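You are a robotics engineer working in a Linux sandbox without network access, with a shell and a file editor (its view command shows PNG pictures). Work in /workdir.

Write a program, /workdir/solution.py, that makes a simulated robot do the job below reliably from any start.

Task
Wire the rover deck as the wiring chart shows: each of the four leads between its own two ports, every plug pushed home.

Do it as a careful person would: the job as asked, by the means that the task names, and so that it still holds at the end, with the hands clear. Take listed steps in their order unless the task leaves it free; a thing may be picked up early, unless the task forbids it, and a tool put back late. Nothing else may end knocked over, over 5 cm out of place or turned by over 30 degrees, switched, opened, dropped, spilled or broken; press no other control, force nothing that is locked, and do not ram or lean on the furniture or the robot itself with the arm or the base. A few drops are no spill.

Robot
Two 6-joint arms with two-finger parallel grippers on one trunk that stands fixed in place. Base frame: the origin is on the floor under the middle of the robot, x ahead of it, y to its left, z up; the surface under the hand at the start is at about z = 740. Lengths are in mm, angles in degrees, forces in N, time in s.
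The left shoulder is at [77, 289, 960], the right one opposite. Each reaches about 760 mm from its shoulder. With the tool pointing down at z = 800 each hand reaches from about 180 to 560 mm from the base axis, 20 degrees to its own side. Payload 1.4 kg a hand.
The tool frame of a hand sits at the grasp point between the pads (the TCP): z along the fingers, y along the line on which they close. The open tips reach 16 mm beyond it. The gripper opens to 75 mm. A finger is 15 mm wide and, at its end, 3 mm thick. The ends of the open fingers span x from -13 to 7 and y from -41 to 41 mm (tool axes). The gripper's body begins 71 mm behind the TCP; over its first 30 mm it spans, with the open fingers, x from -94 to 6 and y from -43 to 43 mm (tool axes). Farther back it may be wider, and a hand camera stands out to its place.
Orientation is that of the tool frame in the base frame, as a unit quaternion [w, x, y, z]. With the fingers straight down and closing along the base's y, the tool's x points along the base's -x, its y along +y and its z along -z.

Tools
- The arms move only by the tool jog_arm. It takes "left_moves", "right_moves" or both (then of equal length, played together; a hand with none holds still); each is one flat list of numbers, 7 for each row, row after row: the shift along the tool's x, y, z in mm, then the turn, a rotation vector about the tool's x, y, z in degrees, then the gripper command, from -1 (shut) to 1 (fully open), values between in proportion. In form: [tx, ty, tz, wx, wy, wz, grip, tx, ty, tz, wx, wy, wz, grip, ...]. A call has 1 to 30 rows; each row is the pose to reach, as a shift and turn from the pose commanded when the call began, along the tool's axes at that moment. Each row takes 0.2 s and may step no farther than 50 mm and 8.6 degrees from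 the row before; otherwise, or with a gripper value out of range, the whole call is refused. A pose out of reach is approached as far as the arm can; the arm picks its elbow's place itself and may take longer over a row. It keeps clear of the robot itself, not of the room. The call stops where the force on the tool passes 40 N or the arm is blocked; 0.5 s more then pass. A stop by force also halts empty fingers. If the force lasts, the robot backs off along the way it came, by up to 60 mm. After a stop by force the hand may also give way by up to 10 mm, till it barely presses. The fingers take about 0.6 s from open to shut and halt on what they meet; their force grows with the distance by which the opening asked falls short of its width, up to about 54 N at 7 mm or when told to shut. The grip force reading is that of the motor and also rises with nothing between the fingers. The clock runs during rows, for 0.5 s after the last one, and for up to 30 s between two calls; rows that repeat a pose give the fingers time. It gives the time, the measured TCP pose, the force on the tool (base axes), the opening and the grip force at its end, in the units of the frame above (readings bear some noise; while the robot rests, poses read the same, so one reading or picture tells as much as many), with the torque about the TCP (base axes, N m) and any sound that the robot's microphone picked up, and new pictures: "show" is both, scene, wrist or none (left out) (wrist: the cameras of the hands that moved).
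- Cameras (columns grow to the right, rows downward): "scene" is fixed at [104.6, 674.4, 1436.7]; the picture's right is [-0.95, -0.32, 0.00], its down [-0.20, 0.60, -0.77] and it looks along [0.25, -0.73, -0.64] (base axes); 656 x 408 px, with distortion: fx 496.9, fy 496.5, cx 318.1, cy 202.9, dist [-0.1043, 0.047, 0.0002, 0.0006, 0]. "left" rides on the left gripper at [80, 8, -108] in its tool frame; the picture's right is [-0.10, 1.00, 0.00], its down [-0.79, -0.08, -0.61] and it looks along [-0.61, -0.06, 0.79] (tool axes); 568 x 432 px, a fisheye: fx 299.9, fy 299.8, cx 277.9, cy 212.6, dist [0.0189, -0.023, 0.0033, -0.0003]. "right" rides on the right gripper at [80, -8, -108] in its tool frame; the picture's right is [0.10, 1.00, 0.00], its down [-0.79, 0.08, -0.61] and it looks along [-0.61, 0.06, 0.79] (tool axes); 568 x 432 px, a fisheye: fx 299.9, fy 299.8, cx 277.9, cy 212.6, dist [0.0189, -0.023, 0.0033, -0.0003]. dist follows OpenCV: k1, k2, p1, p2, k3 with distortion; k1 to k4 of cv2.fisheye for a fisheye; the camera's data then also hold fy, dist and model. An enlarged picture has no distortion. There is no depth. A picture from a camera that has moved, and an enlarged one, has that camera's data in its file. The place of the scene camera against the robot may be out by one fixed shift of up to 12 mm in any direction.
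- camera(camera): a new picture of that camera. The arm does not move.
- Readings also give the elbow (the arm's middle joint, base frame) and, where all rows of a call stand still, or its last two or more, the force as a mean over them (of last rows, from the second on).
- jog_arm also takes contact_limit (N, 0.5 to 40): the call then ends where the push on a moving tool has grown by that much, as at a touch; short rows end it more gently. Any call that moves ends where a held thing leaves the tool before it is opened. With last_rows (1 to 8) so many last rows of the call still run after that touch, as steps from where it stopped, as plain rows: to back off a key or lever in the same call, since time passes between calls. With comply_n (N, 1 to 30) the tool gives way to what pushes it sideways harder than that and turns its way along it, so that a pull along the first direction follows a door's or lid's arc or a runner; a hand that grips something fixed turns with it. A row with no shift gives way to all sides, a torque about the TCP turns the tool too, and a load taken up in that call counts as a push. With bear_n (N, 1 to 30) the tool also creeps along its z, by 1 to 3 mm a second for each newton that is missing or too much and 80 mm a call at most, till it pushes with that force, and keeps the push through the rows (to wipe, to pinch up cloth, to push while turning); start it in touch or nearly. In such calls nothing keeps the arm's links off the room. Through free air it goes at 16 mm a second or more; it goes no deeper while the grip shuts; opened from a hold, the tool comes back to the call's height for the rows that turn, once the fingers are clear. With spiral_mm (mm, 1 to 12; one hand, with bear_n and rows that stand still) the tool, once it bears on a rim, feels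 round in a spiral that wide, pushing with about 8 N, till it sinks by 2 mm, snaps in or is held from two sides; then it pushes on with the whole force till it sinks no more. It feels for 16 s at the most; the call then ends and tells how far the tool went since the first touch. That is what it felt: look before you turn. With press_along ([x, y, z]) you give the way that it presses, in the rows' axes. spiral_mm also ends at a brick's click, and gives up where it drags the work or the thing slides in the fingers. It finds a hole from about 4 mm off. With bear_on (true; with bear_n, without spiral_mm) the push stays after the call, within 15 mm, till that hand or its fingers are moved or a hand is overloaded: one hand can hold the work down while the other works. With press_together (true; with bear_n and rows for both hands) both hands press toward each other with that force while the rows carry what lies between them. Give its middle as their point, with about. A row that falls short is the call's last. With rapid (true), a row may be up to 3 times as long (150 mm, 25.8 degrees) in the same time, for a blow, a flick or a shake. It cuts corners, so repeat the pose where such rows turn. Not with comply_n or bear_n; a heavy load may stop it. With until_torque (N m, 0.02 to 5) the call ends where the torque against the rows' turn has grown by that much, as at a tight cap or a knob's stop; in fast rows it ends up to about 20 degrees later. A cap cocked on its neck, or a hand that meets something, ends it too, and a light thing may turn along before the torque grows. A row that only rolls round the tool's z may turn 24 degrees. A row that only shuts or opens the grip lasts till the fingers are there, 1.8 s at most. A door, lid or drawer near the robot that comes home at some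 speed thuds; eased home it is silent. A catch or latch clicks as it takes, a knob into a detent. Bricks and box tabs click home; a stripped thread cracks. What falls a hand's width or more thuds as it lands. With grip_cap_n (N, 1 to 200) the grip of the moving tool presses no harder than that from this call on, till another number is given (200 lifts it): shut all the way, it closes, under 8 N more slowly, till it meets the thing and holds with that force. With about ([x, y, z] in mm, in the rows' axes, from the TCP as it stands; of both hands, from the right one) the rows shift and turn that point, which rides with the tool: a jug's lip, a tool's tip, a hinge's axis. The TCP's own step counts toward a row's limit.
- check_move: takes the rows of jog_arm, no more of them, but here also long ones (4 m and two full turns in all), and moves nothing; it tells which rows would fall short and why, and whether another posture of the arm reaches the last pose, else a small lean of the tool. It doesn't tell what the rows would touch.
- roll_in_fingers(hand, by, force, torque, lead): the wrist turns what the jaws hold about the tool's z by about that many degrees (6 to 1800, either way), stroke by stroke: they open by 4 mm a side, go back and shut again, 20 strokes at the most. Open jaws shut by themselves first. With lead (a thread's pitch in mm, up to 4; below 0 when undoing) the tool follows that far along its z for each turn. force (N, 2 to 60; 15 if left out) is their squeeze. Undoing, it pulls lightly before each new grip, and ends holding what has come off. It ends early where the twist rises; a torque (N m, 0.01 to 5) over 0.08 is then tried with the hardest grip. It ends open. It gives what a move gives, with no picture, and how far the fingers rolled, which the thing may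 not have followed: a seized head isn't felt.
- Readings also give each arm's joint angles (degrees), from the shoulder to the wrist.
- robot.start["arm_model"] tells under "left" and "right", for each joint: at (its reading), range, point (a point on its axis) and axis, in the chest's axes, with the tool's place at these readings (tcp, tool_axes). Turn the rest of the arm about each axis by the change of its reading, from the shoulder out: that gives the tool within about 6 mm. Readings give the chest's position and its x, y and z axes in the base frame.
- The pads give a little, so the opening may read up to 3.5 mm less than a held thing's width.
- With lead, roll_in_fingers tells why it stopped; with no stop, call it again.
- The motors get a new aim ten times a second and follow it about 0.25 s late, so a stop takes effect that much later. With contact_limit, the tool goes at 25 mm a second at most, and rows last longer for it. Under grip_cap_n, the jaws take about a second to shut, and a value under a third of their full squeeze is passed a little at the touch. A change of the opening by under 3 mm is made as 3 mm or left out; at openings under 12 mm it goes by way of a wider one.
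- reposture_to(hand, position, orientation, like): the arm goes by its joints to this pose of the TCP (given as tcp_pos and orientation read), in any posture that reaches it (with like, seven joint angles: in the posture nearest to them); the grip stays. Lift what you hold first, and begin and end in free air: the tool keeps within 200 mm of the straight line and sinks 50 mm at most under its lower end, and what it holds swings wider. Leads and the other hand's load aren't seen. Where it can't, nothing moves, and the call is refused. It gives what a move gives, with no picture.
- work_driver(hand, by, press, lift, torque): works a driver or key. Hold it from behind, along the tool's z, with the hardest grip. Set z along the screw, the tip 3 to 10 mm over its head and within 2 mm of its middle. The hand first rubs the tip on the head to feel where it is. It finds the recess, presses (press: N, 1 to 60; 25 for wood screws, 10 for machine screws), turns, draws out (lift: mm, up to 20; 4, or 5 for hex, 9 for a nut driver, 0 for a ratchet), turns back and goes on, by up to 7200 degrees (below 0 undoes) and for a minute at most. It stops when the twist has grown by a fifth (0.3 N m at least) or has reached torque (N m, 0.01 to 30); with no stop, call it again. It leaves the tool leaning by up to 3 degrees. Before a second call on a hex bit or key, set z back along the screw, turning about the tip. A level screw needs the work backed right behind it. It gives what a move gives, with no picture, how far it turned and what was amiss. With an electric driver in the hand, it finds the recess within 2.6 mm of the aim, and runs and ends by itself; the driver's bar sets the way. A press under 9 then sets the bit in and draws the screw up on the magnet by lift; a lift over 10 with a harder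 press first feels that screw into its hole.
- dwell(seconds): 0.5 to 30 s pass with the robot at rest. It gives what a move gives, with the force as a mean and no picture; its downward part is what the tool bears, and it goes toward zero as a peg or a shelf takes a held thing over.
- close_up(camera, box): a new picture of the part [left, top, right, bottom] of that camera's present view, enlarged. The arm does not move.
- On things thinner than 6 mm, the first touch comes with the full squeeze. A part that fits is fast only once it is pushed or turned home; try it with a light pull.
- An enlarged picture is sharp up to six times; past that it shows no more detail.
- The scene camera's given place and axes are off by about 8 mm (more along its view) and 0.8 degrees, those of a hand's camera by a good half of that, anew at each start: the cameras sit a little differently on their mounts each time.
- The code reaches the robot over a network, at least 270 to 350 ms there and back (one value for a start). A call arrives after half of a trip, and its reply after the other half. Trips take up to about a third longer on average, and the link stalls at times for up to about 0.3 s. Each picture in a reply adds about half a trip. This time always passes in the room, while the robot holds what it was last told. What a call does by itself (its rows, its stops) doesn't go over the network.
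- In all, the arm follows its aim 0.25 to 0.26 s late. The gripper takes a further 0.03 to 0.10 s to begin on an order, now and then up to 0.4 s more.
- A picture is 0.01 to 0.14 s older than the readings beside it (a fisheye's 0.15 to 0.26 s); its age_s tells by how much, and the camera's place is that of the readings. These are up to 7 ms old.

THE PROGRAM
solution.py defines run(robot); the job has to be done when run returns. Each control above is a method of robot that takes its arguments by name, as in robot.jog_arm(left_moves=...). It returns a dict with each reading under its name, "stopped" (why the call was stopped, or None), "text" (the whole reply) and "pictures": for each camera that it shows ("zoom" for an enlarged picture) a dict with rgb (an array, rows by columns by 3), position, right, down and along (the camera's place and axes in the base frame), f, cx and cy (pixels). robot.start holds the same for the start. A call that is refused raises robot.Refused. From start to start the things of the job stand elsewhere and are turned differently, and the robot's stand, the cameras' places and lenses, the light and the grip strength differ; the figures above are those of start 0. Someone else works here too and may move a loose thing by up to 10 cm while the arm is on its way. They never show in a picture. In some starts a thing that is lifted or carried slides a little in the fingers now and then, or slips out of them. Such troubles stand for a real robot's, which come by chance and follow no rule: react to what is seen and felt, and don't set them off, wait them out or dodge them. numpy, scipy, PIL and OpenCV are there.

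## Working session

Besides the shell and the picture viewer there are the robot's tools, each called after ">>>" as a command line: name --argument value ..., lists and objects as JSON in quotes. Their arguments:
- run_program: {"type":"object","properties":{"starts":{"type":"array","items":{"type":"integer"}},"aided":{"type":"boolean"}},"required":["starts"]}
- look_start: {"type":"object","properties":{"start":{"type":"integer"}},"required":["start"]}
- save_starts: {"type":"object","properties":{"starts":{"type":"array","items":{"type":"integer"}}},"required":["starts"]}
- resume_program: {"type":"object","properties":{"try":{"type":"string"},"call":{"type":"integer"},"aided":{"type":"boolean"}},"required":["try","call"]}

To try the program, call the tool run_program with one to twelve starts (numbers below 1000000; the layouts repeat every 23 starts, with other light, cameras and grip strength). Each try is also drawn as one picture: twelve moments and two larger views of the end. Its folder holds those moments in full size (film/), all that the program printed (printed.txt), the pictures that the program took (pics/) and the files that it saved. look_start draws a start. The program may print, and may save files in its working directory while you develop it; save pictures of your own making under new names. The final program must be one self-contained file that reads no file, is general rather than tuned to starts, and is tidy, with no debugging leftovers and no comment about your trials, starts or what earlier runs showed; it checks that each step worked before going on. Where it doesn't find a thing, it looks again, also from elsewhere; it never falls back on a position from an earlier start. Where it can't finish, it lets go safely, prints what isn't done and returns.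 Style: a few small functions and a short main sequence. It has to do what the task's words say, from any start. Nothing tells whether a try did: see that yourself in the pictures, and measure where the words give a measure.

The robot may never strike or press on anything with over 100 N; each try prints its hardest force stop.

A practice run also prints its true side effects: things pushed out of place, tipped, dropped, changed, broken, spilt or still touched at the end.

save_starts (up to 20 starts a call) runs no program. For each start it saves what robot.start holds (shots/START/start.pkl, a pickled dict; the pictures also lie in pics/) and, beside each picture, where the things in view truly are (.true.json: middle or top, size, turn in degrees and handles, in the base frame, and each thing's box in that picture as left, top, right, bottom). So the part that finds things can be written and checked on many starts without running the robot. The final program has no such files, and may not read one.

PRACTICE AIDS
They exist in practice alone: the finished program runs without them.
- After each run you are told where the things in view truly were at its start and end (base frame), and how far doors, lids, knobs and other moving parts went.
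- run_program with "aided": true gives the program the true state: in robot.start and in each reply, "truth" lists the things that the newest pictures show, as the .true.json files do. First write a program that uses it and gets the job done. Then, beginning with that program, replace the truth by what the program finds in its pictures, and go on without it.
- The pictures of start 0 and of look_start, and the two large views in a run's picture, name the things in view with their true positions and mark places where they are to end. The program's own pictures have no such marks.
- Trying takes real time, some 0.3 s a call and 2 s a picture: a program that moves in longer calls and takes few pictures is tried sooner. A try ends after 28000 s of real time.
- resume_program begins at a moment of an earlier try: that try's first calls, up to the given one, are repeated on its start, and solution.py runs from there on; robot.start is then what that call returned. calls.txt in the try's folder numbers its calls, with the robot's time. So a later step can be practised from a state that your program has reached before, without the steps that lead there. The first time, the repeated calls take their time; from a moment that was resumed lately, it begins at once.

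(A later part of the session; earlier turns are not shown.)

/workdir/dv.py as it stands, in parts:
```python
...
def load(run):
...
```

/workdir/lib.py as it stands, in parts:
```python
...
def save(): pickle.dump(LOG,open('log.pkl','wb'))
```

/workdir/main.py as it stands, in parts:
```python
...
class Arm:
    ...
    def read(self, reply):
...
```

View /tmp/z519.png

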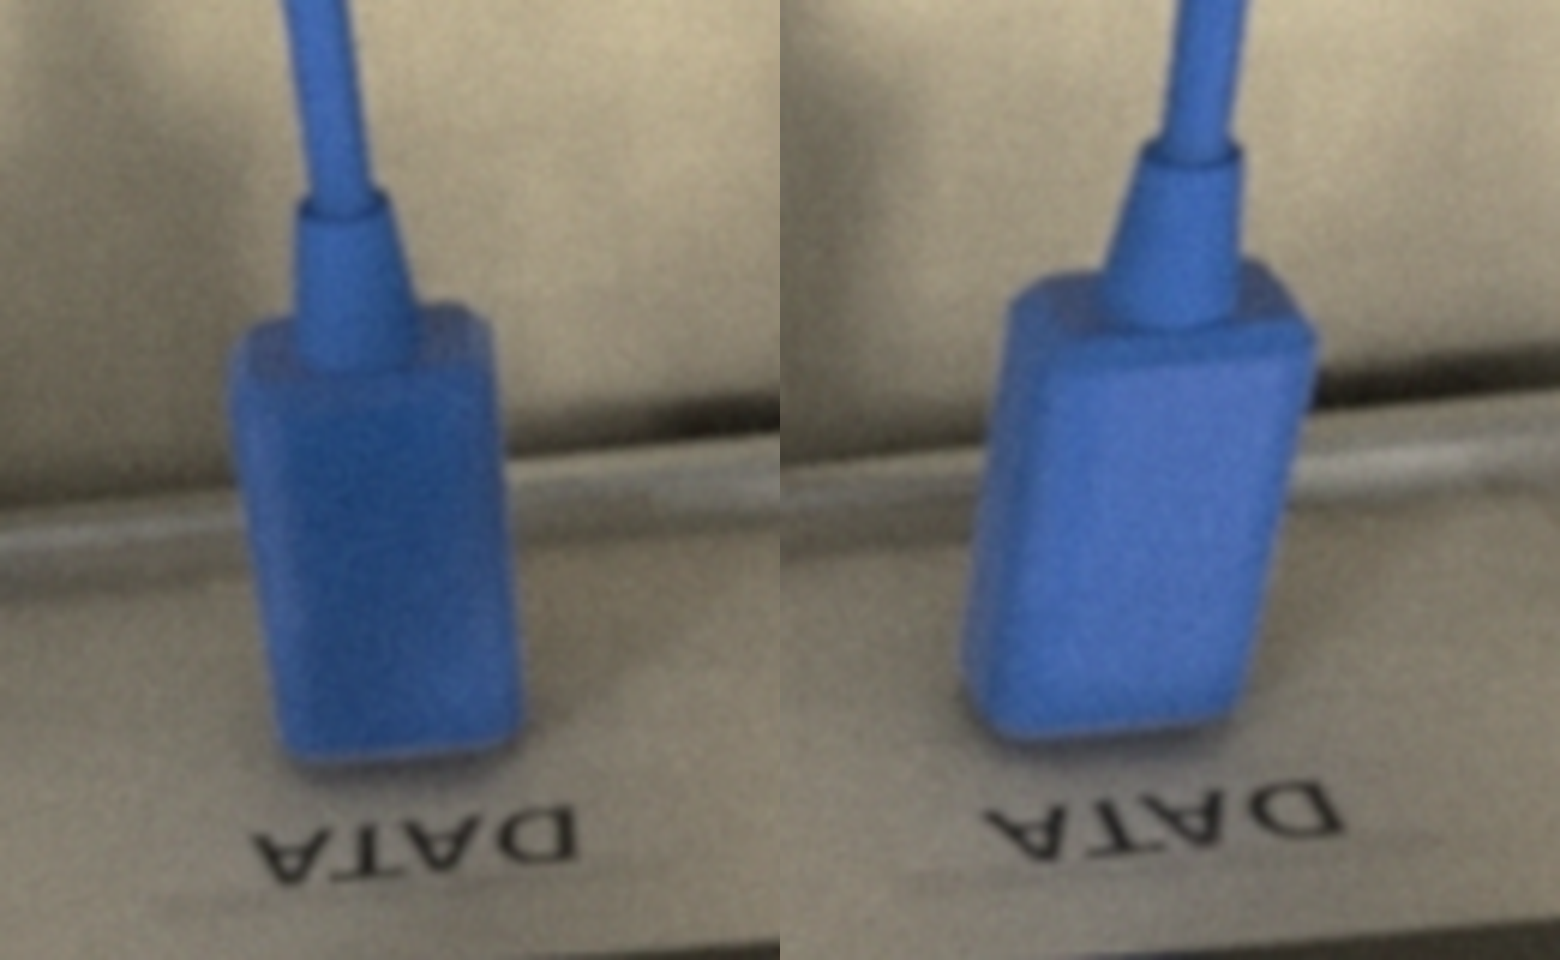

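```bash
cd /workdir && sed -n 1105,1354p solution.py; sed -n 360,385p solution.py
```

```text
def let_go(grip):
    """Opens the fingers a little and draws them up and away."""
    grip.arm.grip(grip.opening)
    here = grip.arm.hand
    back = pose((-8, 0, 0)) if here[0, 3] > -50 and here[2, 3] > 20 else pose()
    grip.arm.go(back @ raised(here, 25), back @ back @ raised(here, 45))


def lay_down(grip, spot):
    hand = spot @ inv(grip.held)
    travel(grip.arm, raised(hand, 15), CARRY)
    grip.arm.approach(raised(hand, 15), raised(hand, 8), raised(hand, 1.5))


def port_view(arm, port):
    """A close-up of a port with the labels beside it."""
    y = PORTS[port][0]
    return arm.zoom((0, y - np.sign(y) * 35 * (abs(y) > 200), PORT_HEIGHT), 135)


def hover(arm, port, hand):
    """Goes over a pose of the hand at a port, and learns the arm's errors there. Gives the view."""
    for back, up in ((25, 55), (50, 60), (70, 45)):
        goal = pose((-back, 0, up)) @ hand
        travel(arm, goal, 70)
        if norm(gap(goal, arm.hand)[:3]) > 20:
            raise Trouble(f"the {arm.side} hand is held back")
        view = port_view(arm, port)
        if register(view, 9, 7):
            arm.learn(view)
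            return view
    raise Trouble(f"the labels at {port} can't be read")


def at_port(grip, port):
    """Where the held plug is seen to be from its port."""
    view = port_view(grip.arm, port)
    register(view, 5, 4)
    check_hold(grip, view)
    return inv(port_pose(port)) @ view.camera @ inv(grip.arm.eye) @ grip.held


def press(arm, aims, rapid=False):
    """Plays rows that press on a plug; they may well end in a stop."""
    with suppress(Trouble):
        arm.play(aims, rapid)


def enter(grip, aim):
    """Slides the nose lightly down over the hole, wagging, then wiggles it in under a growing push."""
    arm, nose, hand = grip.arm, PLUGS[grip.colour][2], aim @ inv(grip.held)
    arm.approach(*[pose((-nose - room, 0, 2)) @ hand for room in (16, 6, 1.5)])
    ahead, home = (arm.reach(pose((5, 0, 0)) @ arm.hand) - arm.q) / 5, arm.reach(hand)
    forward, left, up = (arm.pressing(apply(grip.held, (nose, 0, 0)), way) for way in np.eye(3))
    wag, bob = np.resize([0, 1, 0, -1], 17), np.resize([1, 0, -1, 0], 17)
    arm.play([arm.aim + ahead * (1.5 + 7 * i / 16) + 0.8 * left * wag[i] for i in range(17)])
    wiggle = [2 * forward] + [4 * forward + i / 4 * (left * wag[i] + up * bob[i] / 2) for i in range(17)]
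    shove = [(home - arm.aim) * min(1, i / 3) + force * forward for i, force in enumerate(GENTLE)]
    press(arm, arm.aim + np.array(wiggle + shove))


def push(grip, forces, askew=(0, 0, 0)):
    """Pushes the held plug along the port, turning it straight from how askew it stands."""
    arm, plug = grip.arm, grip.arm.hand @ grip.held
    straight = arm.aim + arm.reach(plug @ pose(turn=-np.clip(askew, -3, 3)) @ inv(grip.held)) - arm.q
    forward = arm.pressing(grip.held[:3, 3], (1, 0, 0))
    press(arm, [straight + forward * force for force in forces], rapid=True)


def push_home(grip, port, pushes, most_out):
    """Pushes harder and harder till the plug snaps in. Tells whether its nose has stayed in the hole."""
    while not grip.arm.snapped:
        plug = at_port(grip, port)
        if plug[0, 3] < -most_out or norm(plug[1:3, 3]) > 3.5:
            return False
        if not pushes:
            break
        push(grip, pushes.pop(0), parts(plug)[3:])
    push(grip, FIRM)
    return True


def seat(grip, port, wired):
    """Lines the held plug up with the port that it is near, and pushes it in."""
    arm, nose, pushes = grip.arm, PLUGS[grip.colour][2], list(PUSHES)
    for offset in (0, 0, 0, 2, -2, 0):
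        before = grip.held
        arm.approach(*[pose((-nose - room, 0, 0)) @ port_pose(port) @ inv(before) for room in (22, 12, 6)])
        plug = at_port(grip, port)
        caught = plug[0, 3] > -nose - 1.5       # it has not come back with the hand, so the hole holds its nose
        miss = apply(plug @ inv(grip.held) @ before, (nose, 0, 0)) + [6, -offset, -0.5]
        if not can_push(grip, port, wired, -1) or inv(grip.held)[2, 3] > 0:
            raise Trouble(f"the {grip.colour} plug sits badly in the fingers")
        enter(grip, pose(-np.clip(miss, -6, 6)) @ port_pose(port))
        if push_home(grip, port, pushes, nose + 1.5 if caught else 8.3):
            return
    raise Trouble(f"the {grip.colour} plug does not enter {port}")


def plug_in(grip, port, wired):
    """Carries the held plug to its port and seats it."""
    arm = grip.arm
    check_hold(grip, arm.zoom(apply(arm.hand @ grip.held, MIDDLE), 55))
    inward = arm.hand
    inward[:3, 3] = -100, inward[1, 3] + 0.6 * (PORTS[port][0] - inward[1, 3]), CARRY + 8
    if arm.hand[0, 3] < -140 and len(free_ports(grip.colour, wired)) == 2 and in_reach(arm, inward, 0):
        arm.go(inward)      # turned out there, a loose lead would swing over the edge
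    check_hold(grip, hover(arm, port, port_pose(port) @ inv(grip.held)))
    arm.go(pose((-PLUGS[grip.colour][2] - 25, 0, 8)) @ port_pose(port) @ inv(grip.held))
    seat(grip, port, wired)


def inspect(arms, port, wired):
    """Looks down on a port, and notes in wired where the plug in it is."""
    colour, y = COLOURS[port], PORTS[port][0]
    ways = product(nearest_first(arms, y), [hand_pose((0, y, 50), 0, tilt) for tilt in (8, 20, 33)])
    arm, hand = first(((arm, hand) for arm, hand in ways if in_reach(arm, pose((-25, 0, 55)) @ hand, 20)),
                      f"no camera gets over {port}")
    arm.opening = 75
    view = hover(take_turn(arms, arm), port, hand)
    slack = np.array([3, 0.6, 0.3, 5, 4, 4])
    fits = [fit_plug(view, colour, port_pose(port) @ pose((-out, 0, 0)), slack, pivot=(out, 0, 0))
            for out in range(0, PLUGS[colour][2] + 1, 3)]
    plug, share = max(fits, key=lambda fit: fit[1])
    plug = at_height(view, plug, (0, 0, 0), PORT_HEIGHT)
    wired.pop(port, None)
    if share > 0.5:
        wired[port] = plug


@contextmanager
def handling(arms, grip, port, spot, wired):
    """Ends with letting go and a look at the port. After trouble, a plug still held is laid on the spot."""
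    arm = grip.arm
    try:
        yield
    except Trouble:
        if arm.opening == 0 and arm.width > 3 and arm.hand[2, 3] > 20:
            arm.go(pose((-25 if arm.hand[0, 3] > -70 else 0, 0, 0)) @ arm.hand)
            lay_down(grip, spot)
        raise
    finally:
        let_go(grip)
        if port:
            inspect(arms, port, wired)


def reseat(arms, port, wired, tried):
    """Takes a plug that is not quite in and presses it home, or else seats it anew."""
    plug, (_, grip) = wired[port], first(ways_in(arms, COLOURS[port], port, wired), f"no hand gets at {port}")
    arm, hand, width = take_turn(arms, grip.arm), level(plug) @ grip.hand, PLUGS[grip.colour][0]
    forces = PUSHES[min(2 * len(tried_on(plug, tried)), len(PUSHES) - 1)]
    tried.append((plug, grip))
    arm.opening = grip.opening
    hover(arm, port, hand)
    with handling(arms, grip, port, lying(grip.colour, (-100, plug[1, 3]), 0), wired):
        arm.approach(raised(hand, 30), raised(hand, 12), hand)
        close_on(grip, width - 2, width + 1.8)
        if plug[0, 3] > -3.5:
            push(grip, forces)
            push(grip, FIRM)
        else:
            seat(grip, port, wired)


def next_job(arms, colour, pairs, clutter, wired, tried):
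    """(grip, port, spot, plug, cover) for a plug of a lead, or None if no hand gets at one."""
    choices = []
    for rough, port in pairs:
        try:
            plug, cover = look_down(arms, colour, rough)
            spots = free_spots(colour, plug, [other for other, _ in pairs if other is not rough], wired, clutter)
            price, grip, port, spot = choose_grip(arms, colour, plug, port, wired, cover, spots, tried_on(plug, tried))
        except Trouble:
            tried.append((rough, None))
            continue
        choices.append((price, grip, port, spot, plug, cover))
        if price < 20 or len(cover) < 20:
            break
    return min(choices, key=lambda choice: choice[0])[1:] if choices else None


def wire_next(arms, colour, wired, tried):
    """Puts a plug of a lead into its port, or first moves it to a better place."""
    plugs, clutter = find_plugs(arms, colour, wired)
    pairs = pair_up(plugs, free_ports(colour, wired), tried)
    ends = [plug for plug, _ in pairs] + [wired[port] for port in LEADS[colour] if port in wired]
    if not ends:
        raise Trouble(f"no {colour} plug is to be seen")
    job = next_job(arms, colour, pairs, clutter, wired, tried)
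    if job is None:
        return tug(arms, colour, ends[0], wired, tried)
    grip, port, spot, plug, cover = job
    arm = take_turn(arms, grip.arm)
    tried.append((plug, grip))
    with handling(arms, grip, port, spot, wired):
        pick(grip, plug, exact=bool(port))
        if port:
            lift(arm, cover[np.abs(apply(inv(level(plug)), cover)[:, 1]) < 9])
            plug_in(grip, port, wired)
        else:
            lay_down(grip, spot)


def not_home(wired, tried):
    """The ports whose plugs stand out. A little more is allowed of one that was pressed again."""
    return [port for port, plug in wired.items() if plug[0, 3] < -0.8 - 0.25 * min(3, len(tried_on(plug, tried)))]


def wire_all(arms, wired, tried):
    """Works till a last look along the deck shows every plug home. A port that holds things up is put off."""
    turns = dict.fromkeys(ORDER, 0)
    for _ in range(40):
        try:
            if not_home(wired, tried):
                reseat(arms, not_home(wired, tried)[0], wired, tried)
            elif len(wired) < len(COLOURS):
                port = min((port for port in ORDER if port not in wired), key=lambda port: turns[port] // 4)
                turns[port] += 1
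                if turns[port] > 1:     # the last go at this lead may have changed what is in its ports
                    for end in LEADS[COLOURS[port]]:
                        inspect(arms, end, wired)
                if port not in wired:
                    wire_next(arms, COLOURS[port], wired, tried)
            else:
                for port in sorted(COLOURS, key=lambda port: PORTS[port][0]):
                    inspect(arms, port, wired)
                if len(wired) == len(COLOURS) and not not_home(wired, tried):
                    return
        except Trouble as trouble:
            print("Trying again:", trouble)


def run(robot):
    arms, wired, tried = [Arm(robot, side) for side in ("left", "right")], {}, []
    try:
        for arm in arms:
            park(arm)
        for arm in arms:
            get_bearings(arm)
        wire_all(arms, wired, tried)
    except Trouble as trouble:
        print("Giving up:", trouble)
    for arm in arms:
        with suppress(Trouble):
            park(arm)
    for port in COLOURS:
        if port not in wired or port in not_home(wired, tried):
            print(f"Not done: no {COLOURS[port]} plug is home in {port}.")

    def halt(self, reason):
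        self.aim, Arm.stops = self.q, Arm.stops + 1
        raise Trouble(f"the {self.side} arm halted: {reason}")

    def play(self, goals, rapid=False):
        """Sends joint aims, one a row, or more rows where a step is too long for one."""
        aims = [self.aim]
        for goal in np.clip(goals, self.limits[0] + 1, self.limits[1] - 1):
            step = gap(self.chain(aims[-1])[0], self.chain(goal)[0]) / (3 if rapid else 1)
            aims += list(np.linspace(aims[-1], goal, int(max(norm(step[:3]) / 46, norm(step[3:]) / 8.2)) + 2)[1:])
        for row in range(1, len(aims), 30):
            origin, rows = inv(self.chain(self.aim)[0]), []
            for self.aim in aims[row:row + 30]:
                rows += [*parts(origin @ self.chain(self.aim)[0]), self.opening / 37.5 - 1]
            reply = self.ask("jog_arm", **{self.side + "_moves": [float(x) for x in rows]}, rapid=rapid)
            self.read(reply)
            for sound in re.findall("snap|pop", reply["text"].partition("heard:")[2].partition("\n")[0]):
                self.snapped = sound == "snap"
            if reply["stopped"] or "out of reach" in reply["text"]:
                self.halt(reply["stopped"] or "a row fell short")

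    def anchor(self):
        """In free air: makes the robot's commanded pose the aim again, as rows count from it."""
        if self.anchored != Arm.stops:
            tcp = self.chain(self.aim)[0]
```

```bash
cd /workdir && cat src/z_dev.py; echo ------; cat full.py; echo ------; ls *.py | head -80; grep -n "# DEV" src/*.py | head -40; grep -n "^PORTS\|^LEADS\|^COLOURS\|^PUSHES\|^FIRM\|^GENTLE\|^ORDER" -A4 solution.py | head -60
```

```text
# ======================= development harness
import pickle as _pk, time as _time, traceback as _tb
np.set_printoptions(precision=2, suppress=True, linewidth=220)
_REC = []
def log(*a):
    with open('log.txt', 'a') as f: print(len(_REC), *a, file=f)
class _Rec:
    def __init__(s, robot): s.r = robot; s.start = robot.start; s.Refused = robot.Refused; s.npic = 0
    def __getattr__(s, name):
        def call(**kw):
            t = _time.time()
            r = getattr(s.r, name)(**kw)
            c = dict(r); c['pictures'] = {k: {a: b for a, b in p.items() if a != 'rgb'} for k, p in r.get('pictures', {}).items()}
            _REC.append((name, kw, c, _time.time() - t))
            if r.get('stopped') or 'heard' in r.get('text', '') or 'short' in r.get('text', ''): log('REPLY', r.get('stopped'), [l for l in r['text'].split('\n') if 'heard' in l or 'short' in l])
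            return r
        return call
def harness(f):
    def run(robot):
        t = _time.time()
        try: f(_Rec(robot))
        except Exception: log(_tb.format_exc()); raise
        finally:
            log('real time', _time.time() - t, 'cpu', _time.process_time(), {n: (sum(r[0] == n for r in _REC), round(sum(r[3] for r in _REC if r[0] == n))) for n in {r[0] for r in _REC}})
            _pk.dump(_FITS, open('fits.pkl', 'wb')); st = dict(robot.start); _pk.dump((st, _REC), open('rec.pkl', 'wb'))
    return run

import base64 as _b64, copy as _copy
def checkpoint(name, arms, extra=None):
    out = []
    for A in arms:
        d = dict(A.__dict__); d.pop('robot'); l = dict(d.pop('lens').__dict__); l['rgb'] = l['rgb'].shape; d['_lens'] = l; out.append(d)
    _pk.dump((out, extra), open(f'cp_{name}.pkl', 'wb')); log('CHECKPOINT', name)
def restore(robot):
    ds, extra = _pk.loads(_b64.b64decode(_STATE)); arms = []
    for d in ds:
        A = Arm.__new__(Arm); l = d.pop('_lens'); A.__dict__.update(d); A.robot = robot; A.__dict__.setdefault('cast', np.ones(3, np.float32)); A.anchored = None
        A.lens = View.__new__(View); l['rgb'] = np.zeros(l['rgb'], np.float32); A.lens.__dict__.update(l); arms.append(A)
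    return arms, extra

_FITS = []
_fit_plug = fit_plug
def fit_plug(view, colour, guess, slack, *a, **k):
    out = _fit_plug(view, colour, guess, slack, *a, **k); _FITS.append((len(_REC) - 1, view.camera.copy(), colour, guess, slack, out)); return out
------
_run = run
@harness
def run(robot):
    _run(robot)
    robot.jog_arm(left_moves=[0,0,0,0,0,0,0],show='both')
------
cal0.py
cal1.py
cal2.py
cal3.py
cal4.py
cat.py
cm.py
dev.py
dv.py
e1.py
e2.py
e3.py
e4.py
e5.py
e6.py
e7.py
e8.py
e9.py
ent.py
final_042.py
final_054.py
font.py
full.py
full_src.py
fv.py
jb.py
lib.py
main.py
mont.py
pv.py
res.py
solution.py
sub.py
t1.py
t10.py
t11.py
t12.py
t13.py
t14.py
t15.py
t2.py
t20.py
t21.py
t22.py
t23.py
t24.py
t25.py
t26.py
t27.py
t28.py
t29.py
t3.py
t30.py
t31.py
t32.py
t33.py
t34.py
t35.py
t4.py
t40.py
t41.py
t42.py
t5.py
t6.py
t7.py
t8.py
t9.py
tr.py
x1.py
src/b_deck.py:126:    log('reg', len(found)) if doubt < 10 else 0  # DEV
src/f_plan.py:58:        if plug is None: log('candidate', colour, spot, len(blob))  # DEV
src/f_tug.py:44:    log('TUG', colour, parts(plug), len(ways))  # DEV
src/f_tug.py:52:    log('PULL', arm.side, tilt, turn, [parts(T)[[0, 1, 2, 5]] for T in way])  # DEV
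src/f_tug.py:58:        log('down', gap(hands[0], arm.hand)[:3], arm.force)  # DEV
src/f_tug.py:59:        arm.zoom(arm.hand[:3, 3], 100)  # DEV
src/f_tug.py:61:        log('width', arm.width)  # DEV
src/f_tug.py:65:        arm.look()  # DEV
src/g_work.py:12:    log('width', grip.arm.width)  # DEV
src/g_work.py:23:    log('pick', parts(plug), 'hand', gap(level(plug) @ grip.hand, arm.hand)[:3])  # DEV
src/g_work.py:27:    log('pick', parts(plug), 'hand', gap(level(plug) @ grip.hand, arm.hand)[:3])  # DEV
src/g_work.py:31:    log('down', gap(level(plug) @ grip.hand, arm.hand)[:3], arm.force)  # DEV
src/g_work.py:41:    log('lift', len(crossing), away) if len(crossing) else 0  # DEV
src/g_work.py:51:    log('held %.2f' % share, parts(inv(plug) @ hand), grip.arm.width)  # DEV
src/g_work.py:97:    plug = inv(port_pose(port)) @ view.camera @ inv(grip.arm.eye) @ grip.held  # DEV
src/g_work.py:98:    log('at', parts(plug), 'model', gap(port_pose(port), grip.arm.hand @ grip.held)[:3])  # DEV
src/g_work.py:106:    log('push', 'snap' * arm.snapped)  # DEV
src/g_work.py:186:    log('inspect', port, '%.2f' % share, gap(port_pose(port), plug))  # DEV
src/g_work.py:215:    log('RESEAT', port)  # DEV
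src/g_work.py:237:            log('TROUBLE (skip)', _tb.format_exc().splitlines()[-1].split(': ', 1)[1])  # DEV
src/g_work.py:240:        log('cover', len(cover), grip.covers(level(plug), cover), price)  # DEV
src/g_work.py:260:    log('JOB', grip.colour, port or 'over', parts(plug)[[0, 1, 3, 5]], arm.side, grip.back, round(grip.opening), parts(grip.hand)[3:], None if port else parts(spot)[[0, 1, 3, 5]])  # DEV
src/g_work.py:278:    troubles = 0  # DEV
src/g_work.py:280:        checkpoint(str(_), arms, wired)  # DEV
src/g_work.py:299:            log('TROUBLE', trouble)  # DEV
src/g_work.py:300:            troubles += 1  # DEV
src/g_work.py:301:            if troubles > 9: break  # DEV
src/g_work.py:311:            log(arm.errors)  # DEV
130:PORTS = {
131-    "BATTERY: 12 V OUT": (262.5, ROUND, 4.54, False),
132-    "CAMERA: DATA": (175.1, USB, 5.9, False),
133-    "COMPUTER: 12 V IN": (100, ROUND, 5.72, False),
134-    "COMPUTER: USB A": (60, USB, 5.72, False),
--
767:LEADS = {
768-    "red": ("BATTERY: 12 V OUT", "COMPUTER: 12 V IN"),
769-    "blue": ("CAMERA: DATA", "COMPUTER: USB B"),
770-    "green": ("COMPUTER: SERIAL", "DRIVER: SERIAL"),
771-    "yellow": ("COMPUTER: NET A", "SCANNER: NET"),
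--
773:COLOURS = {port: colour for colour, ports in LEADS.items() for port in ports}
774-# The devices' ports from the outside in, then the computer's from the inside out: so few loops cover loose plugs.
775:ORDER = sorted(COLOURS, key=lambda port: abs(PORTS[port][0]) * (1 if port.startswith("COMPUTER") else -1))
776-EDGE = -250         # of the table, toward the robot
777-TABLETOP = grid((-175, 0, 6), (0, -1, 0), (-1, 0, 0), 860, 370)
778-# Where a hand looks at the table from: (x, outward y, outward heading)
779-LOOKOUTS = ((-150, 230, 0), (-150, 20, -50), (-200, 320, -40), (-110, 120, 30), (-220, 60, 0))
--
1059:GENTLE, FIRM = (8, 13, 18, 18, 18, 13, 8, 3, 0), (7, 14, 20, 30, 20, 14, 7, 3, 0)
1060:PUSHES = [FIRM] + [(6, 12, 18, 34, top, top, 34, 18, 6, 0) for top in (34, 42, 48, 53, 53)]
1061-
1062-
1063-def close_on(grip, least, most):
1064-    grip.arm.grip(0)
```

```bash
cd /workdir && python3 - <<'E'
import json,glob,os
fs=sorted(glob.glob('runs/055_start519/pics/*.json'),key=lambda f:int(os.path.basename(f).split('_')[0]))
print(len(fs)); print(open(fs[-2]).read()[:900])
for f in fs:
    d=json.load(open(f))
    p=d.get('position')
    print(os.path.basename(f), [round(x) for x in p] if p else None, d.get('time',''), end=' | ')
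E
```

```text
197
{"position": [368.3, 230.8, 953.7], "right": [0.0328, 0.9992, -0.0205], "down": [0.7231, -0.0096, 0.6908], "along": [0.69, -0.0375, -0.7228], "f": 498.8, "cx": 291.0, "cy": 416.5, "age_s": 0.18}
000_left.json [223, 150, 1121]  | 000_scene.json [154, -751, 1189]  | 000_right.json [230, -130, 1083]  | 008_zoom.json [205, 156, 993]  | 010_zoom.json [224, 118, 994]  | 012_left.json [214, 68, 994]  | 015_zoom.json [204, 50, 942]  | 018_zoom.json [281, 78, 892]  | 021_zoom.json [322, 208, 904]  | 024_zoom.json [282, 100, 941]  | 027_zoom.json [294, 266, 879]  | 031_zoom.json [204, -155, 993]  | 034_zoom.json [226, -117, 992]  | 036_right.json [215, -67, 996]  | 038_zoom.json [195, 3, 940]  | 041_zoom.json [285, 15, 891]  | 044_zoom.json [330, -117, 904]  | 047_zoom.json [281, -8, 942]  | 050_zoom.json [294, -172, 879]  | 054_left.json [261, 285, 1034]  | 055_zoom.json [261, 285, 1034]  | 056_zoom.json [262, 285, 1034]  | 060_zoom.json [336, 99, 975]  | 066_zoom.json [389, 223, 840]  | 069_zoom.json [387, 225, 812]  | 074_zoom.json [390, 223, 846]  | 079_zoom.json [310, 319, 887]  | 083_zoom.json [320, 317, 830]  | 090_zoom.json [331, 317, 838]  | 097_zoom.json [369, 318, 958]  | 101_right.json [264, -192, 1039]  | 102_zoom.json [264, -192, 1039]  | 103_zoom.json [264, -192, 1039]  | 106_zoom.json [314, -100, 983]  | 113_zoom.json [382, -212, 838]  | 115_zoom.json [380, -211, 811]  | 120_zoom.json [381, -210, 845]  | 125_zoom.json [312, -220, 889]  | 128_zoom.json [318, -223, 832]  | 134_zoom.json [333, -220, 833]  | 141_zoom.json [367, -224, 960]  | 145_left.json [262, 285, 1032]  | 146_zoom.json [262, 285, 1032]  | 148_left.json [284, 128, 1031]  | 152_right.json [263, -193, 1037]  | 155_left.json [230, 421, 1031]  | 159_left.json [311, 139, 1034]  | 161_left.json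 [192, 116, 1033]  | 164_right.json [236, -325, 1037]  | 167_right.json [310, -44, 1038]  | 169_right.json [197, -22, 1034]  | 173_zoom.json [424, 218, 966]  | 177_left.json [428, 305, 1001]  | 187_zoom.json [368, 229, 952]  | 189_zoom.json [369, 76, 959]  | 191_left.json [263, 286, 1034]  | 192_zoom.json [263, 286, 1034]  | 194_left.json [286, 130, 1031]  | 198_right.json [263, -193, 1038]  | 201_left.json [229, 421, 1029]  | 205_left.json [311, 140, 1034]  | 207_left.json [192, 114, 1033]  | 210_right.json [236, -325, 1036]  | 212_right.json [311, -46, 1036]  | 213_zoom.json [311, -46, 1036]  | 216_right.json [197, -23, 1034]  | 220_zoom.json [426, 221, 967]  | 224_zoom.json [434, 359, 838]  | 226_zoom.json [433, 360, 811]  | 231_zoom.json [432, 359, 847]  | 234_zoom.json [303, 228, 888]  | 237_zoom.json [314, 230, 834]  | 247_zoom.json [369, 229, 956]  | 251_right.json [263, -192, 1037]  | 252_zoom.json [263, -192, 1037]  | 253_zoom.json [263, -192, 1037]  | 256_zoom.json [471, -142, 966]  | 259_zoom.json [422, -114, 972]  | 263_zoom.json [423, -250, 840]  | 265_zoom.json [422, -249, 813]  | 270_zoom.json [422, -247, 844]  | 273_zoom.json [314, 15, 894]  | 276_zoom.json [321, 17, 838]  | 281_zoom.json [338, 15, 839]  | 283_zoom.json [339, 16, 837]  | 290_zoom.json [351, 15, 939]  | 292_zoom.json [352, 16, 939]  | 294_zoom.json [373, -135, 957]  | 296_right.json [265, -190, 1038]  | 297_zoom.json [265, -190, 1038]  | 301_zoom.json [455, -114, 966]  | 306_zoom.json [317, -50, 841]  | 308_zoom.json [318, -52, 816]  | 312_zoom.json [317, -54, 848]  | 314_zoom.json [310, -135, 886]  | 318_zoom.json [316, -134, 834]  | 322_zoom.json [331, -133, 834]  | 328_zoom.json [372, -135, 961]  | 333_left.json [263, 286, 1032]  | 335_left.json [286, 131, 1033]  | 338_right.json [266,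 -191, 1034]  | 339_zoom.json [266, -191, 1034]  | 343_zoom.json [451, 221, 967]  | 350_zoom.json [423, 68, 847]  | 352_zoom.json [421, 72, 817]  | 360_zoom.json [372, 232, 957]  | 362_zoom.json [368, 77, 959]  | 364_left.json [260, 286, 1029]  | 367_left.json [288, 129, 1032]  | 368_zoom.json [288, 129, 1032]  | 371_right.json [263, -191, 1037]  | 372_zoom.json [264, -191, 1037]  | 376_zoom.json [455, 216, 968]  | 379_left.json [459, 304, 996]  | 390_zoom.json [372, 228, 958]  | 392_zoom.json [369, 76, 959]  | 394_left.json [262, 287, 1033]  | 395_zoom.json [262, 287, 1033]  | 396_zoom.json [262, 287, 1033]  | 398_left.json [286, 130, 1031]  | 401_right.json [265, -191, 1035]  | 404_left.json [230, 421, 1029]  | 405_zoom.json [230, 421, 1029]  | 409_left.json [311, 138, 1034]  | 411_left.json [193, 115, 1032]  | 412_zoom.json [193, 115, 1032]  | 416_zoom.json [460, 357, 966]  | 421_zoom.json [438, 338, 962]  | 425_zoom.json [348, 432, 853]  | 427_zoom.json [350, 429, 830]  | 431_zoom.json [283, 460, 858]  | 435_zoom.json [296, 73, 886]  | 438_zoom.json [308, 73, 838]  | 445_zoom.json [368, 76, 958]  | 447_zoom.json [369, 231, 955]  | 449_zoom.json [367, 75, 960]  | 451_left.json [262, 283, 1028]  | 452_zoom.json [262, 283, 1028]  | 453_zoom.json [262, 283, 1028]  | 457_zoom.json [440, 319, 966]  | 460_zoom.json [373, 222, 972]  | 464_zoom.json [239, 280, 844]  | 466_zoom.json [246, 278, 829]  | 470_zoom.json [285, 251, 863]  | 472_zoom.json [307, 75, 888]  | 475_zoom.json [316, 76, 834]  | 484_zoom.json [367, 74, 959]  | 486_zoom.json [371, 234, 954]  | 488_zoom.json [368, 74, 960]  | 490_left.json [262, 286, 1030]  | 491_zoom.json [262, 286, 1030]  | 494_zoom.json [448, 319, 966]  | 497_left.json [376, 274, 1003]  | 511_right.json [264, -190, 1039]  | 512_zoom.json [264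, -190, 1039]  | 515_zoom.json [275, -120, 979]  | 520_zoom.json [294, -252, 840]  | 522_zoom.json [294, -250, 813]  | 526_zoom.json [296, -252, 848]  | 530_zoom.json [312, -25, 890]  | 533_zoom.json [318, -24, 836]  | 541_zoom.json [353, -23, 939]  | 544_left.json [260, 286, 1032]  | 545_zoom.json [260, 286, 1032]  | 548_zoom.json [340, 222, 970]  | 551_left.json [356, 305, 1003]  | 564_zoom.json [370, 318, 956]  | 566_zoom.json [369, 156, 959]  | 568_left.json [261, 287, 1030]  | 569_zoom.json [261, 287, 1030]  | 572_zoom.json [344, 280, 970]  | 577_zoom.json [364, 418, 837]  | 579_zoom.json [361, 417, 811]  | 583_zoom.json [361, 419, 846]  | 587_zoom.json [310, 155, 890]  | 590_zoom.json [321, 156, 835]  | 599_zoom.json [367, 155, 957]  | 601_zoom.json [368, 230, 953]  | 603_zoom.json [368, 73, 959]  | 605_left.json [263, 283, 1030]  | 606_zoom.json [263, 283, 1030]  | 609_zoom.json [368, 265, 972]  | 614_zoom.json [295, 149, 832]  | 616_zoom.json [297, 154, 805]  | 620_zoom.json [263, 89, 842]  | 623_zoom.json [305, 229, 877]  | 626_zoom.json [314, 230, 822]  | 631_zoom.json [326, 230, 830]  | 637_zoom.json [369, 230, 956]  | 640_zoom.json [368, -221, 962]  | 643_zoom.json [374, -133, 963]  | 645_zoom.json [350, -23, 941]  | 647_zoom.json [352, 15, 941]  | 650_zoom.json [368, 76, 959]  | 652_zoom.json [368, 156, 952]  | 654_zoom.json [368, 231, 954]  | 656_zoom.json [371, 317, 953]  | 
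```

```bash
cd /workdir && python3 -c "
from PIL import Image, ImageDraw
names=['237_zoom','247_zoom','360_zoom','390_zoom','447_zoom','486_zoom','490_left','544_left','568_left','601_zoom','605_left','609_zoom','620_zoom','626_zoom','631_zoom','637_zoom']
M=Image.new('RGB',(480*4,480*4))
for k,n in enumerate(names):
    i=Image.open(f'runs/055_start519/pics/{n}.png').convert('RGB'); i.thumbnail((480,480)); ImageDraw.Draw(i).text((5,5),n,fill=(255,0,255)); M.paste(i,((k%4)*480,(k//4)*480))
M.save('/tmp/m519b.png')
"
```

```text
(no output)
```

View /tmp/m519b.png

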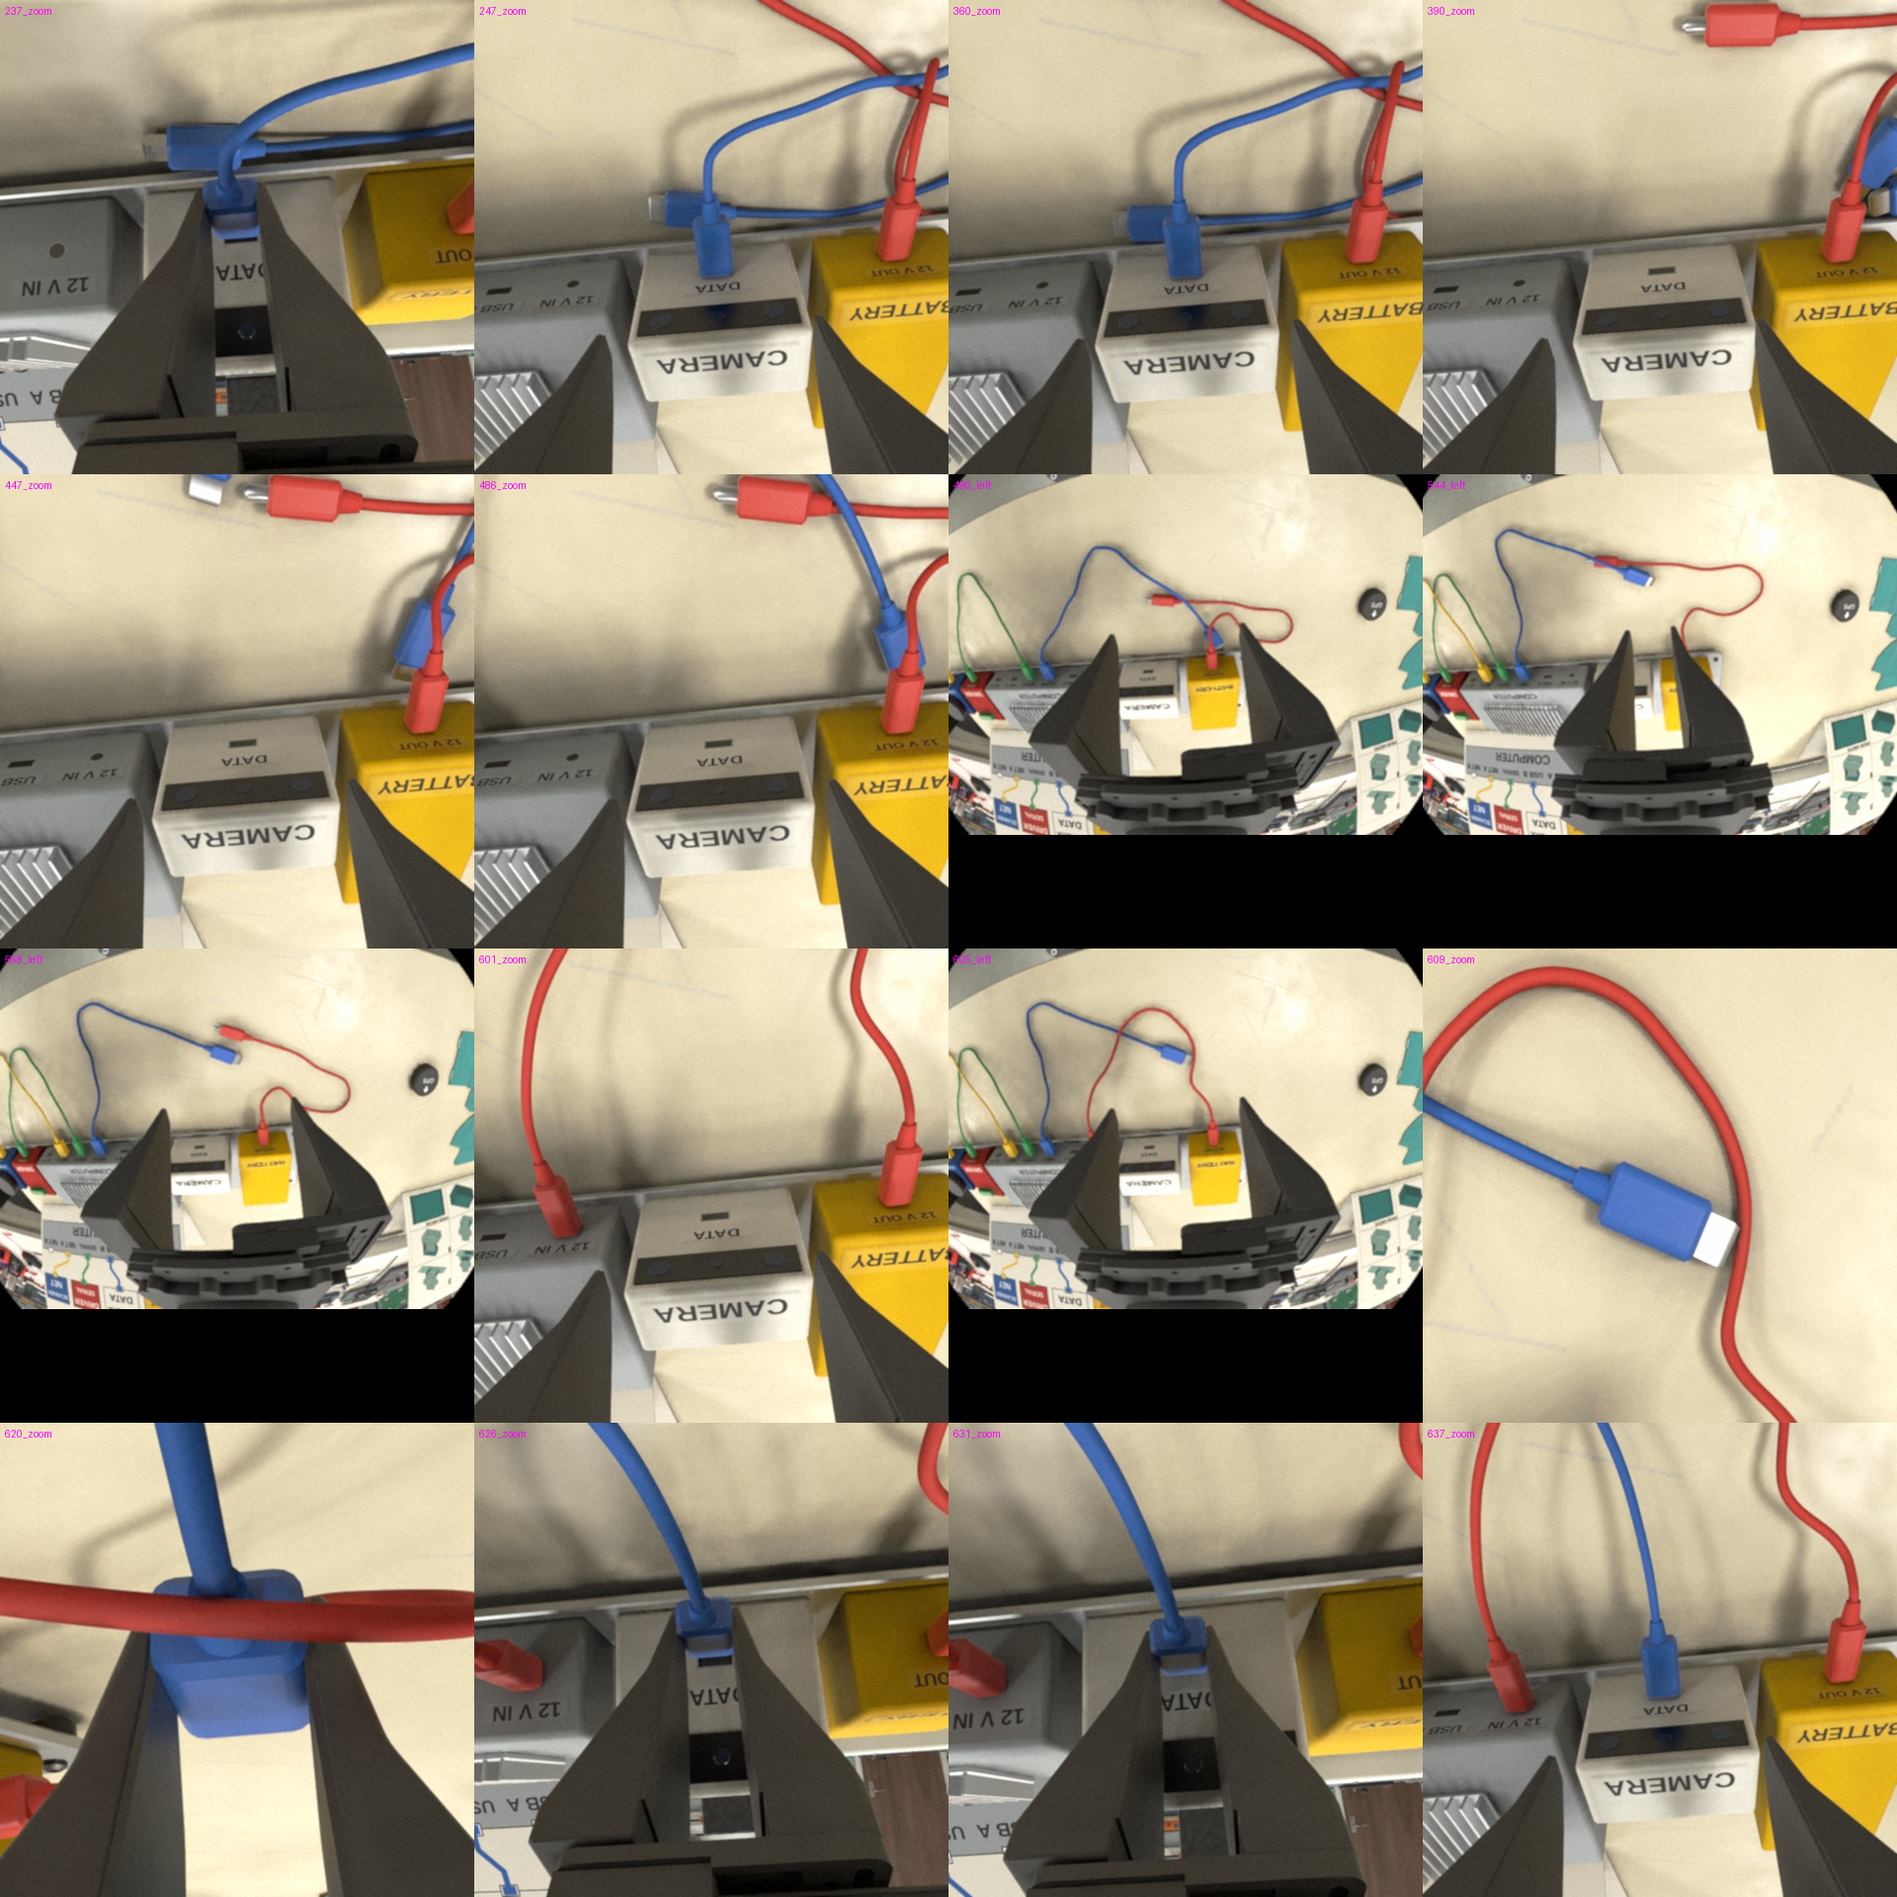

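```bash
cd /workdir && cat > solution.py <<'E'
def run(robot):
    print(robot.start["text"])
    reply = robot.camera(camera="scene")
    for thing in reply.get("truth", []):
        if "blue" in str(thing) or "amera" in str(thing):
            print(thing)
E
sed -n 570,578p runs/055_start519/calls.txt
```

```text
570 1214.9 s jog_arm
571 1216.2 s jog_arm
572 1216.5 s close_up
573 1219.5 s jog_arm
574 1222.1 s jog_arm
575 1223.6 s jog_arm
576 1225.1 s jog_arm
577 1230.0 s jog_arm
578 1230.3 s close_up
```

>>> resume_program --try "055_start519" --call 573 --aided true

```text
start 519: the program ran to its end; ended at 1220 s after 1 calls; force stops 0; side effects: rv blue lead b is still touched; picture: runs/056_start519/film.png
truly, at the start (base frame, mm): red deck lead middle [356.0, 208.0, 744.0]; red plug middle [286.0, 121.0, 746.0], turned 156.0 degrees; red plug middle [329.0, 100.0, 746.0], turned 154.0 degrees; blue deck lead middle [380.0, 238.0, 746.0]; blue plug middle [414.0, 131.0, 746.0], turned -150.0 degrees; blue plug middle [453.0, 154.0, 746.0], turned -150.0 degrees; green deck lead middle [434.0, -225.0, 743.0]; green plug middle [417.0, -112.0, 746.0], turned -3.0 degrees; green plug middle [463.0, -114.0, 746.0], turned -3.0 degrees; yellow deck lead middle [339.0, -211.0, 743.0]; yellow plug middle [264.0, -113.0, 747.0], turned 27.0 degrees; yellow plug middle [305.0, -93.0, 747.0], turned 27.0 degrees
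truly, at the end (base frame, mm): red deck lead middle [369.0, 232.0, 757.0]; red plug middle [466.0, 150.0, 776.0], turned -90.0 degrees; red plug middle [466.0, 312.0, 776.0], turned -88.0 degrees; blue deck lead middle [366.0, 157.0, 757.0]; blue plug middle [466.0, 70.0, 776.0], turned -89.0 degrees; blue plug middle [465.0, 225.0, 776.0], turned -90.0 degrees; green deck lead middle [363.0, -44.0, 759.0]; green plug middle [468.0, 30.0, 776.0], turned -90.0 degrees; green plug middle [468.0, -122.0, 776.0], turned -91.0 degrees; yellow deck lead middle [358.0, -109.0, 758.0]; yellow plug middle [468.0, -10.0, 776.0], turned -90.0 degrees; yellow plug middle [468.0, -210.0, 776.0], turned -91.0 degrees; gps receiver middle [410.0, 570.0, 748.0], turned -90.0 degrees; wiring chart middle [765.0, -48.0, 873.0], turned -85.0 degrees
truly, parts that move: teal mailer right inner wall turns from 90 (shut) to 0 (open) degrees: 0 at the start, 0 to 0 on the way, 0 at the end; teal mailer right wall top turns from 90 (shut) to 0 (open) degrees: 0 at the start, 0 to 0 on the way, 0 at the end; teal mailer right front ear turns from 90 (shut) to 0 (open) degrees: -0 at the start, -0 to -0 on the way, -0 at the end; teal mailer right outer wall turns from 90 (shut) to 0 (open) degrees: -0 at the start, -0 to -0 on the way, -0 at the end
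time: 1219.5
left_tcp_pos: [457.4, 225.4, 783.9]
left_orientation: [0.315, -0.025, 0.949, -0.02]
left_contact_force: [-2.1, 1.2, 2.1]
left_moment: [0.02, 0.01, -0.02]
left_grip_width: 16.1
left_grasp_force: 60.0
left_joint angles: [11.6, 25.9, 0.0, 128.3, -10.6, 95.7, 12.8]
left_elbow: [192.1, 272.9, 1198.0]
right_tcp_pos: [273.1, -338.3, 946.2]
right_orientation: [-0.001, 0.0, 1.0, -0.001]
right_contact_force: [0.1, 0.0, -0.3]
right_moment: [0.0, -0.03, -0.03]
right_grip_width: 74.9
right_grasp_force: 0.1
right_joint angles: [-8.4, -2.0, 0.0, 114.3, 67.8, 90.1, -8.4]
right_elbow: [70.9, -302.0, 1224.1]
left joints allow a turn about the tool's z of: [130.0, -100.0]
chest position: [-0.0, 0.1, 960.2]
chest axes: [[1.0, 0.0, 0.0], [0.0, 1.0, 0.0], [0.0, 0.0, 1.0]]
heard: snap
stops so far: 1
{'name': 'blue deck lead', 'centre': [366.0, 157.0, 757.0], 'corners': [[302.0, 180.0, 745.0], [299.0, 148.0, 742.0], [445.0, 70.0, 776.0], [444.0, 225.0, 776.0]], 'top_z': 776.0}
{'name': 'blue plug', 'centre': [466.0, 70.0, 776.0], 'size': [17.0, 12.0, 46.0], 'yaw': -89.0, 'tilt': 90, 'foot_top_z': [770.0, 782.0]}
{'name': 'blue plug', 'centre': [465.0, 225.0, 776.0], 'size': [17.0, 12.0, 46.0], 'yaw': -90.0, 'tilt': 90, 'foot_top_z': [770.0, 782.0]}
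```

```bash
cd /workdir && cp solution.py probe.txt && cp final_054.py solution.py && md5sum solution.py && python3 - <<'E'
import json,glob,os,re
import numpy as np
ports={'BAT':262.5,'DATA':175.1,'12VIN':100,'USBB':20,'SER':-20,'NETA':-60,'DRV':-172,'SCAN':-260}
for run in sorted(glob.glob('runs/05[45]_start*')):
    fs=sorted(glob.glob(run+'/pics/*.json'),key=lambda f:int(os.path.basename(f).split('_')[0]))
    seq=[]
    for f in fs:
        d=json.load(open(f)); n=int(os.path.basename(f).split('_')[0])
        if 'zoom' not in f: continue
        p=np.array(d['position']); a=np.array(d['along'])
        seq.append((n,p,a))
    # an insertion episode: a hover picture (z~888, looking ahead) followed by low ones
    eps=[]
    for (n,p,a),(n2,p2,a2) in zip(seq,seq[1:]):
        if n>55 and 865<p[2]<925 and p2[2]<865 and abs(p[1]-p2[1])<12 and a[0]>0.8 and a2[0]>0.8 and abs(p[0]-p2[0])<35:
            eps.append((n2,round(p2[1])))
    print(os.path.basename(run),len(eps),[y for _,y in eps], '|', open(run+'/printed.txt').read().strip().replace('\n',' ; '))
E
```

```text
784716f8e4e20d580dcadfa9f63fd9d6  solution.py
054_start506 8 [272, -268, 185, -183, 6, -32, -74, 108] | 
054_start507 8 [225, -320, 137, -230, -16, -76, -118, 66] | 
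054_start508 8 [321, -222, 233, -135, 76, 16, -25, 153] | 
054_start509 8 [326, -220, 235, -133, 76, 36, -21, 157] | 
054_start510 9 [223, -316, 139, -226, -71, -225, -31, -110, 62] | Trying again: the green plug sits badly in the fingers
054_start511 8 [201, 367, -170, 271, -84, 119, 78, 26] | 
054_start512 8 [377, -164, 285, -70, 128, 80, 41, 208] | 
054_start513 8 [217, -316, 131, -229, -38, -76, -116, 54] | 
054_start514 8 [218, -317, 134, -231, -21, -80, -120, 59] | 
054_start515 9 [363, -170, 278, -84, 125, 67, 68, 28, 202] | Trying again: the green plug sits badly in the fingers
054_start516 8 [218, -322, 128, -229, -34, -74, -115, 52] | 
054_start517 8 [217, -313, 132, -228, -25, -74, -112, 56] | Trying again: the blue plug has slipped
055_start518 8 [216, -318, -31, 127, -231, -85, -122, 51] | Trying again: something keeps the fingers from the blue plug
055_start519 10 [317, -223, 230, 17, -134, 73, 76, -24, 156, 230] | Trying again: the fingers missed the blue cord ; Trying again: the fingers did not close on the blue plug alone ; Trying again: the blue plug sits badly in the fingers
055_start520 8 [170, -366, 85, -276, -70, -123, -163, 10] | 
055_start521 8 [268, -264, 182, -178, 26, -25, -66, 108] | 
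055_start522 8 [268, -272, 180, -186, 24, -29, -70, 106] | 
055_start523 8 [278, -264, 191, -177, 34, -23, -64, 115] | 
055_start524 8 [319, -222, 231, -135, 78, 17, -22, 158] | 
055_start525 8 [268, -265, 183, -174, 28, -19, -58, 108] | 
055_start526 8 [177, -372, 94, -281, -83, -122, -162, 20] | 
055_start527 8 [270, -267, 186, -180, 30, -29, -70, 110] | 
055_start528 8 [272, -274, 26, 186, -184, -32, -72, 109] | Trying again: the fingers did not close on the blue plug alone
```

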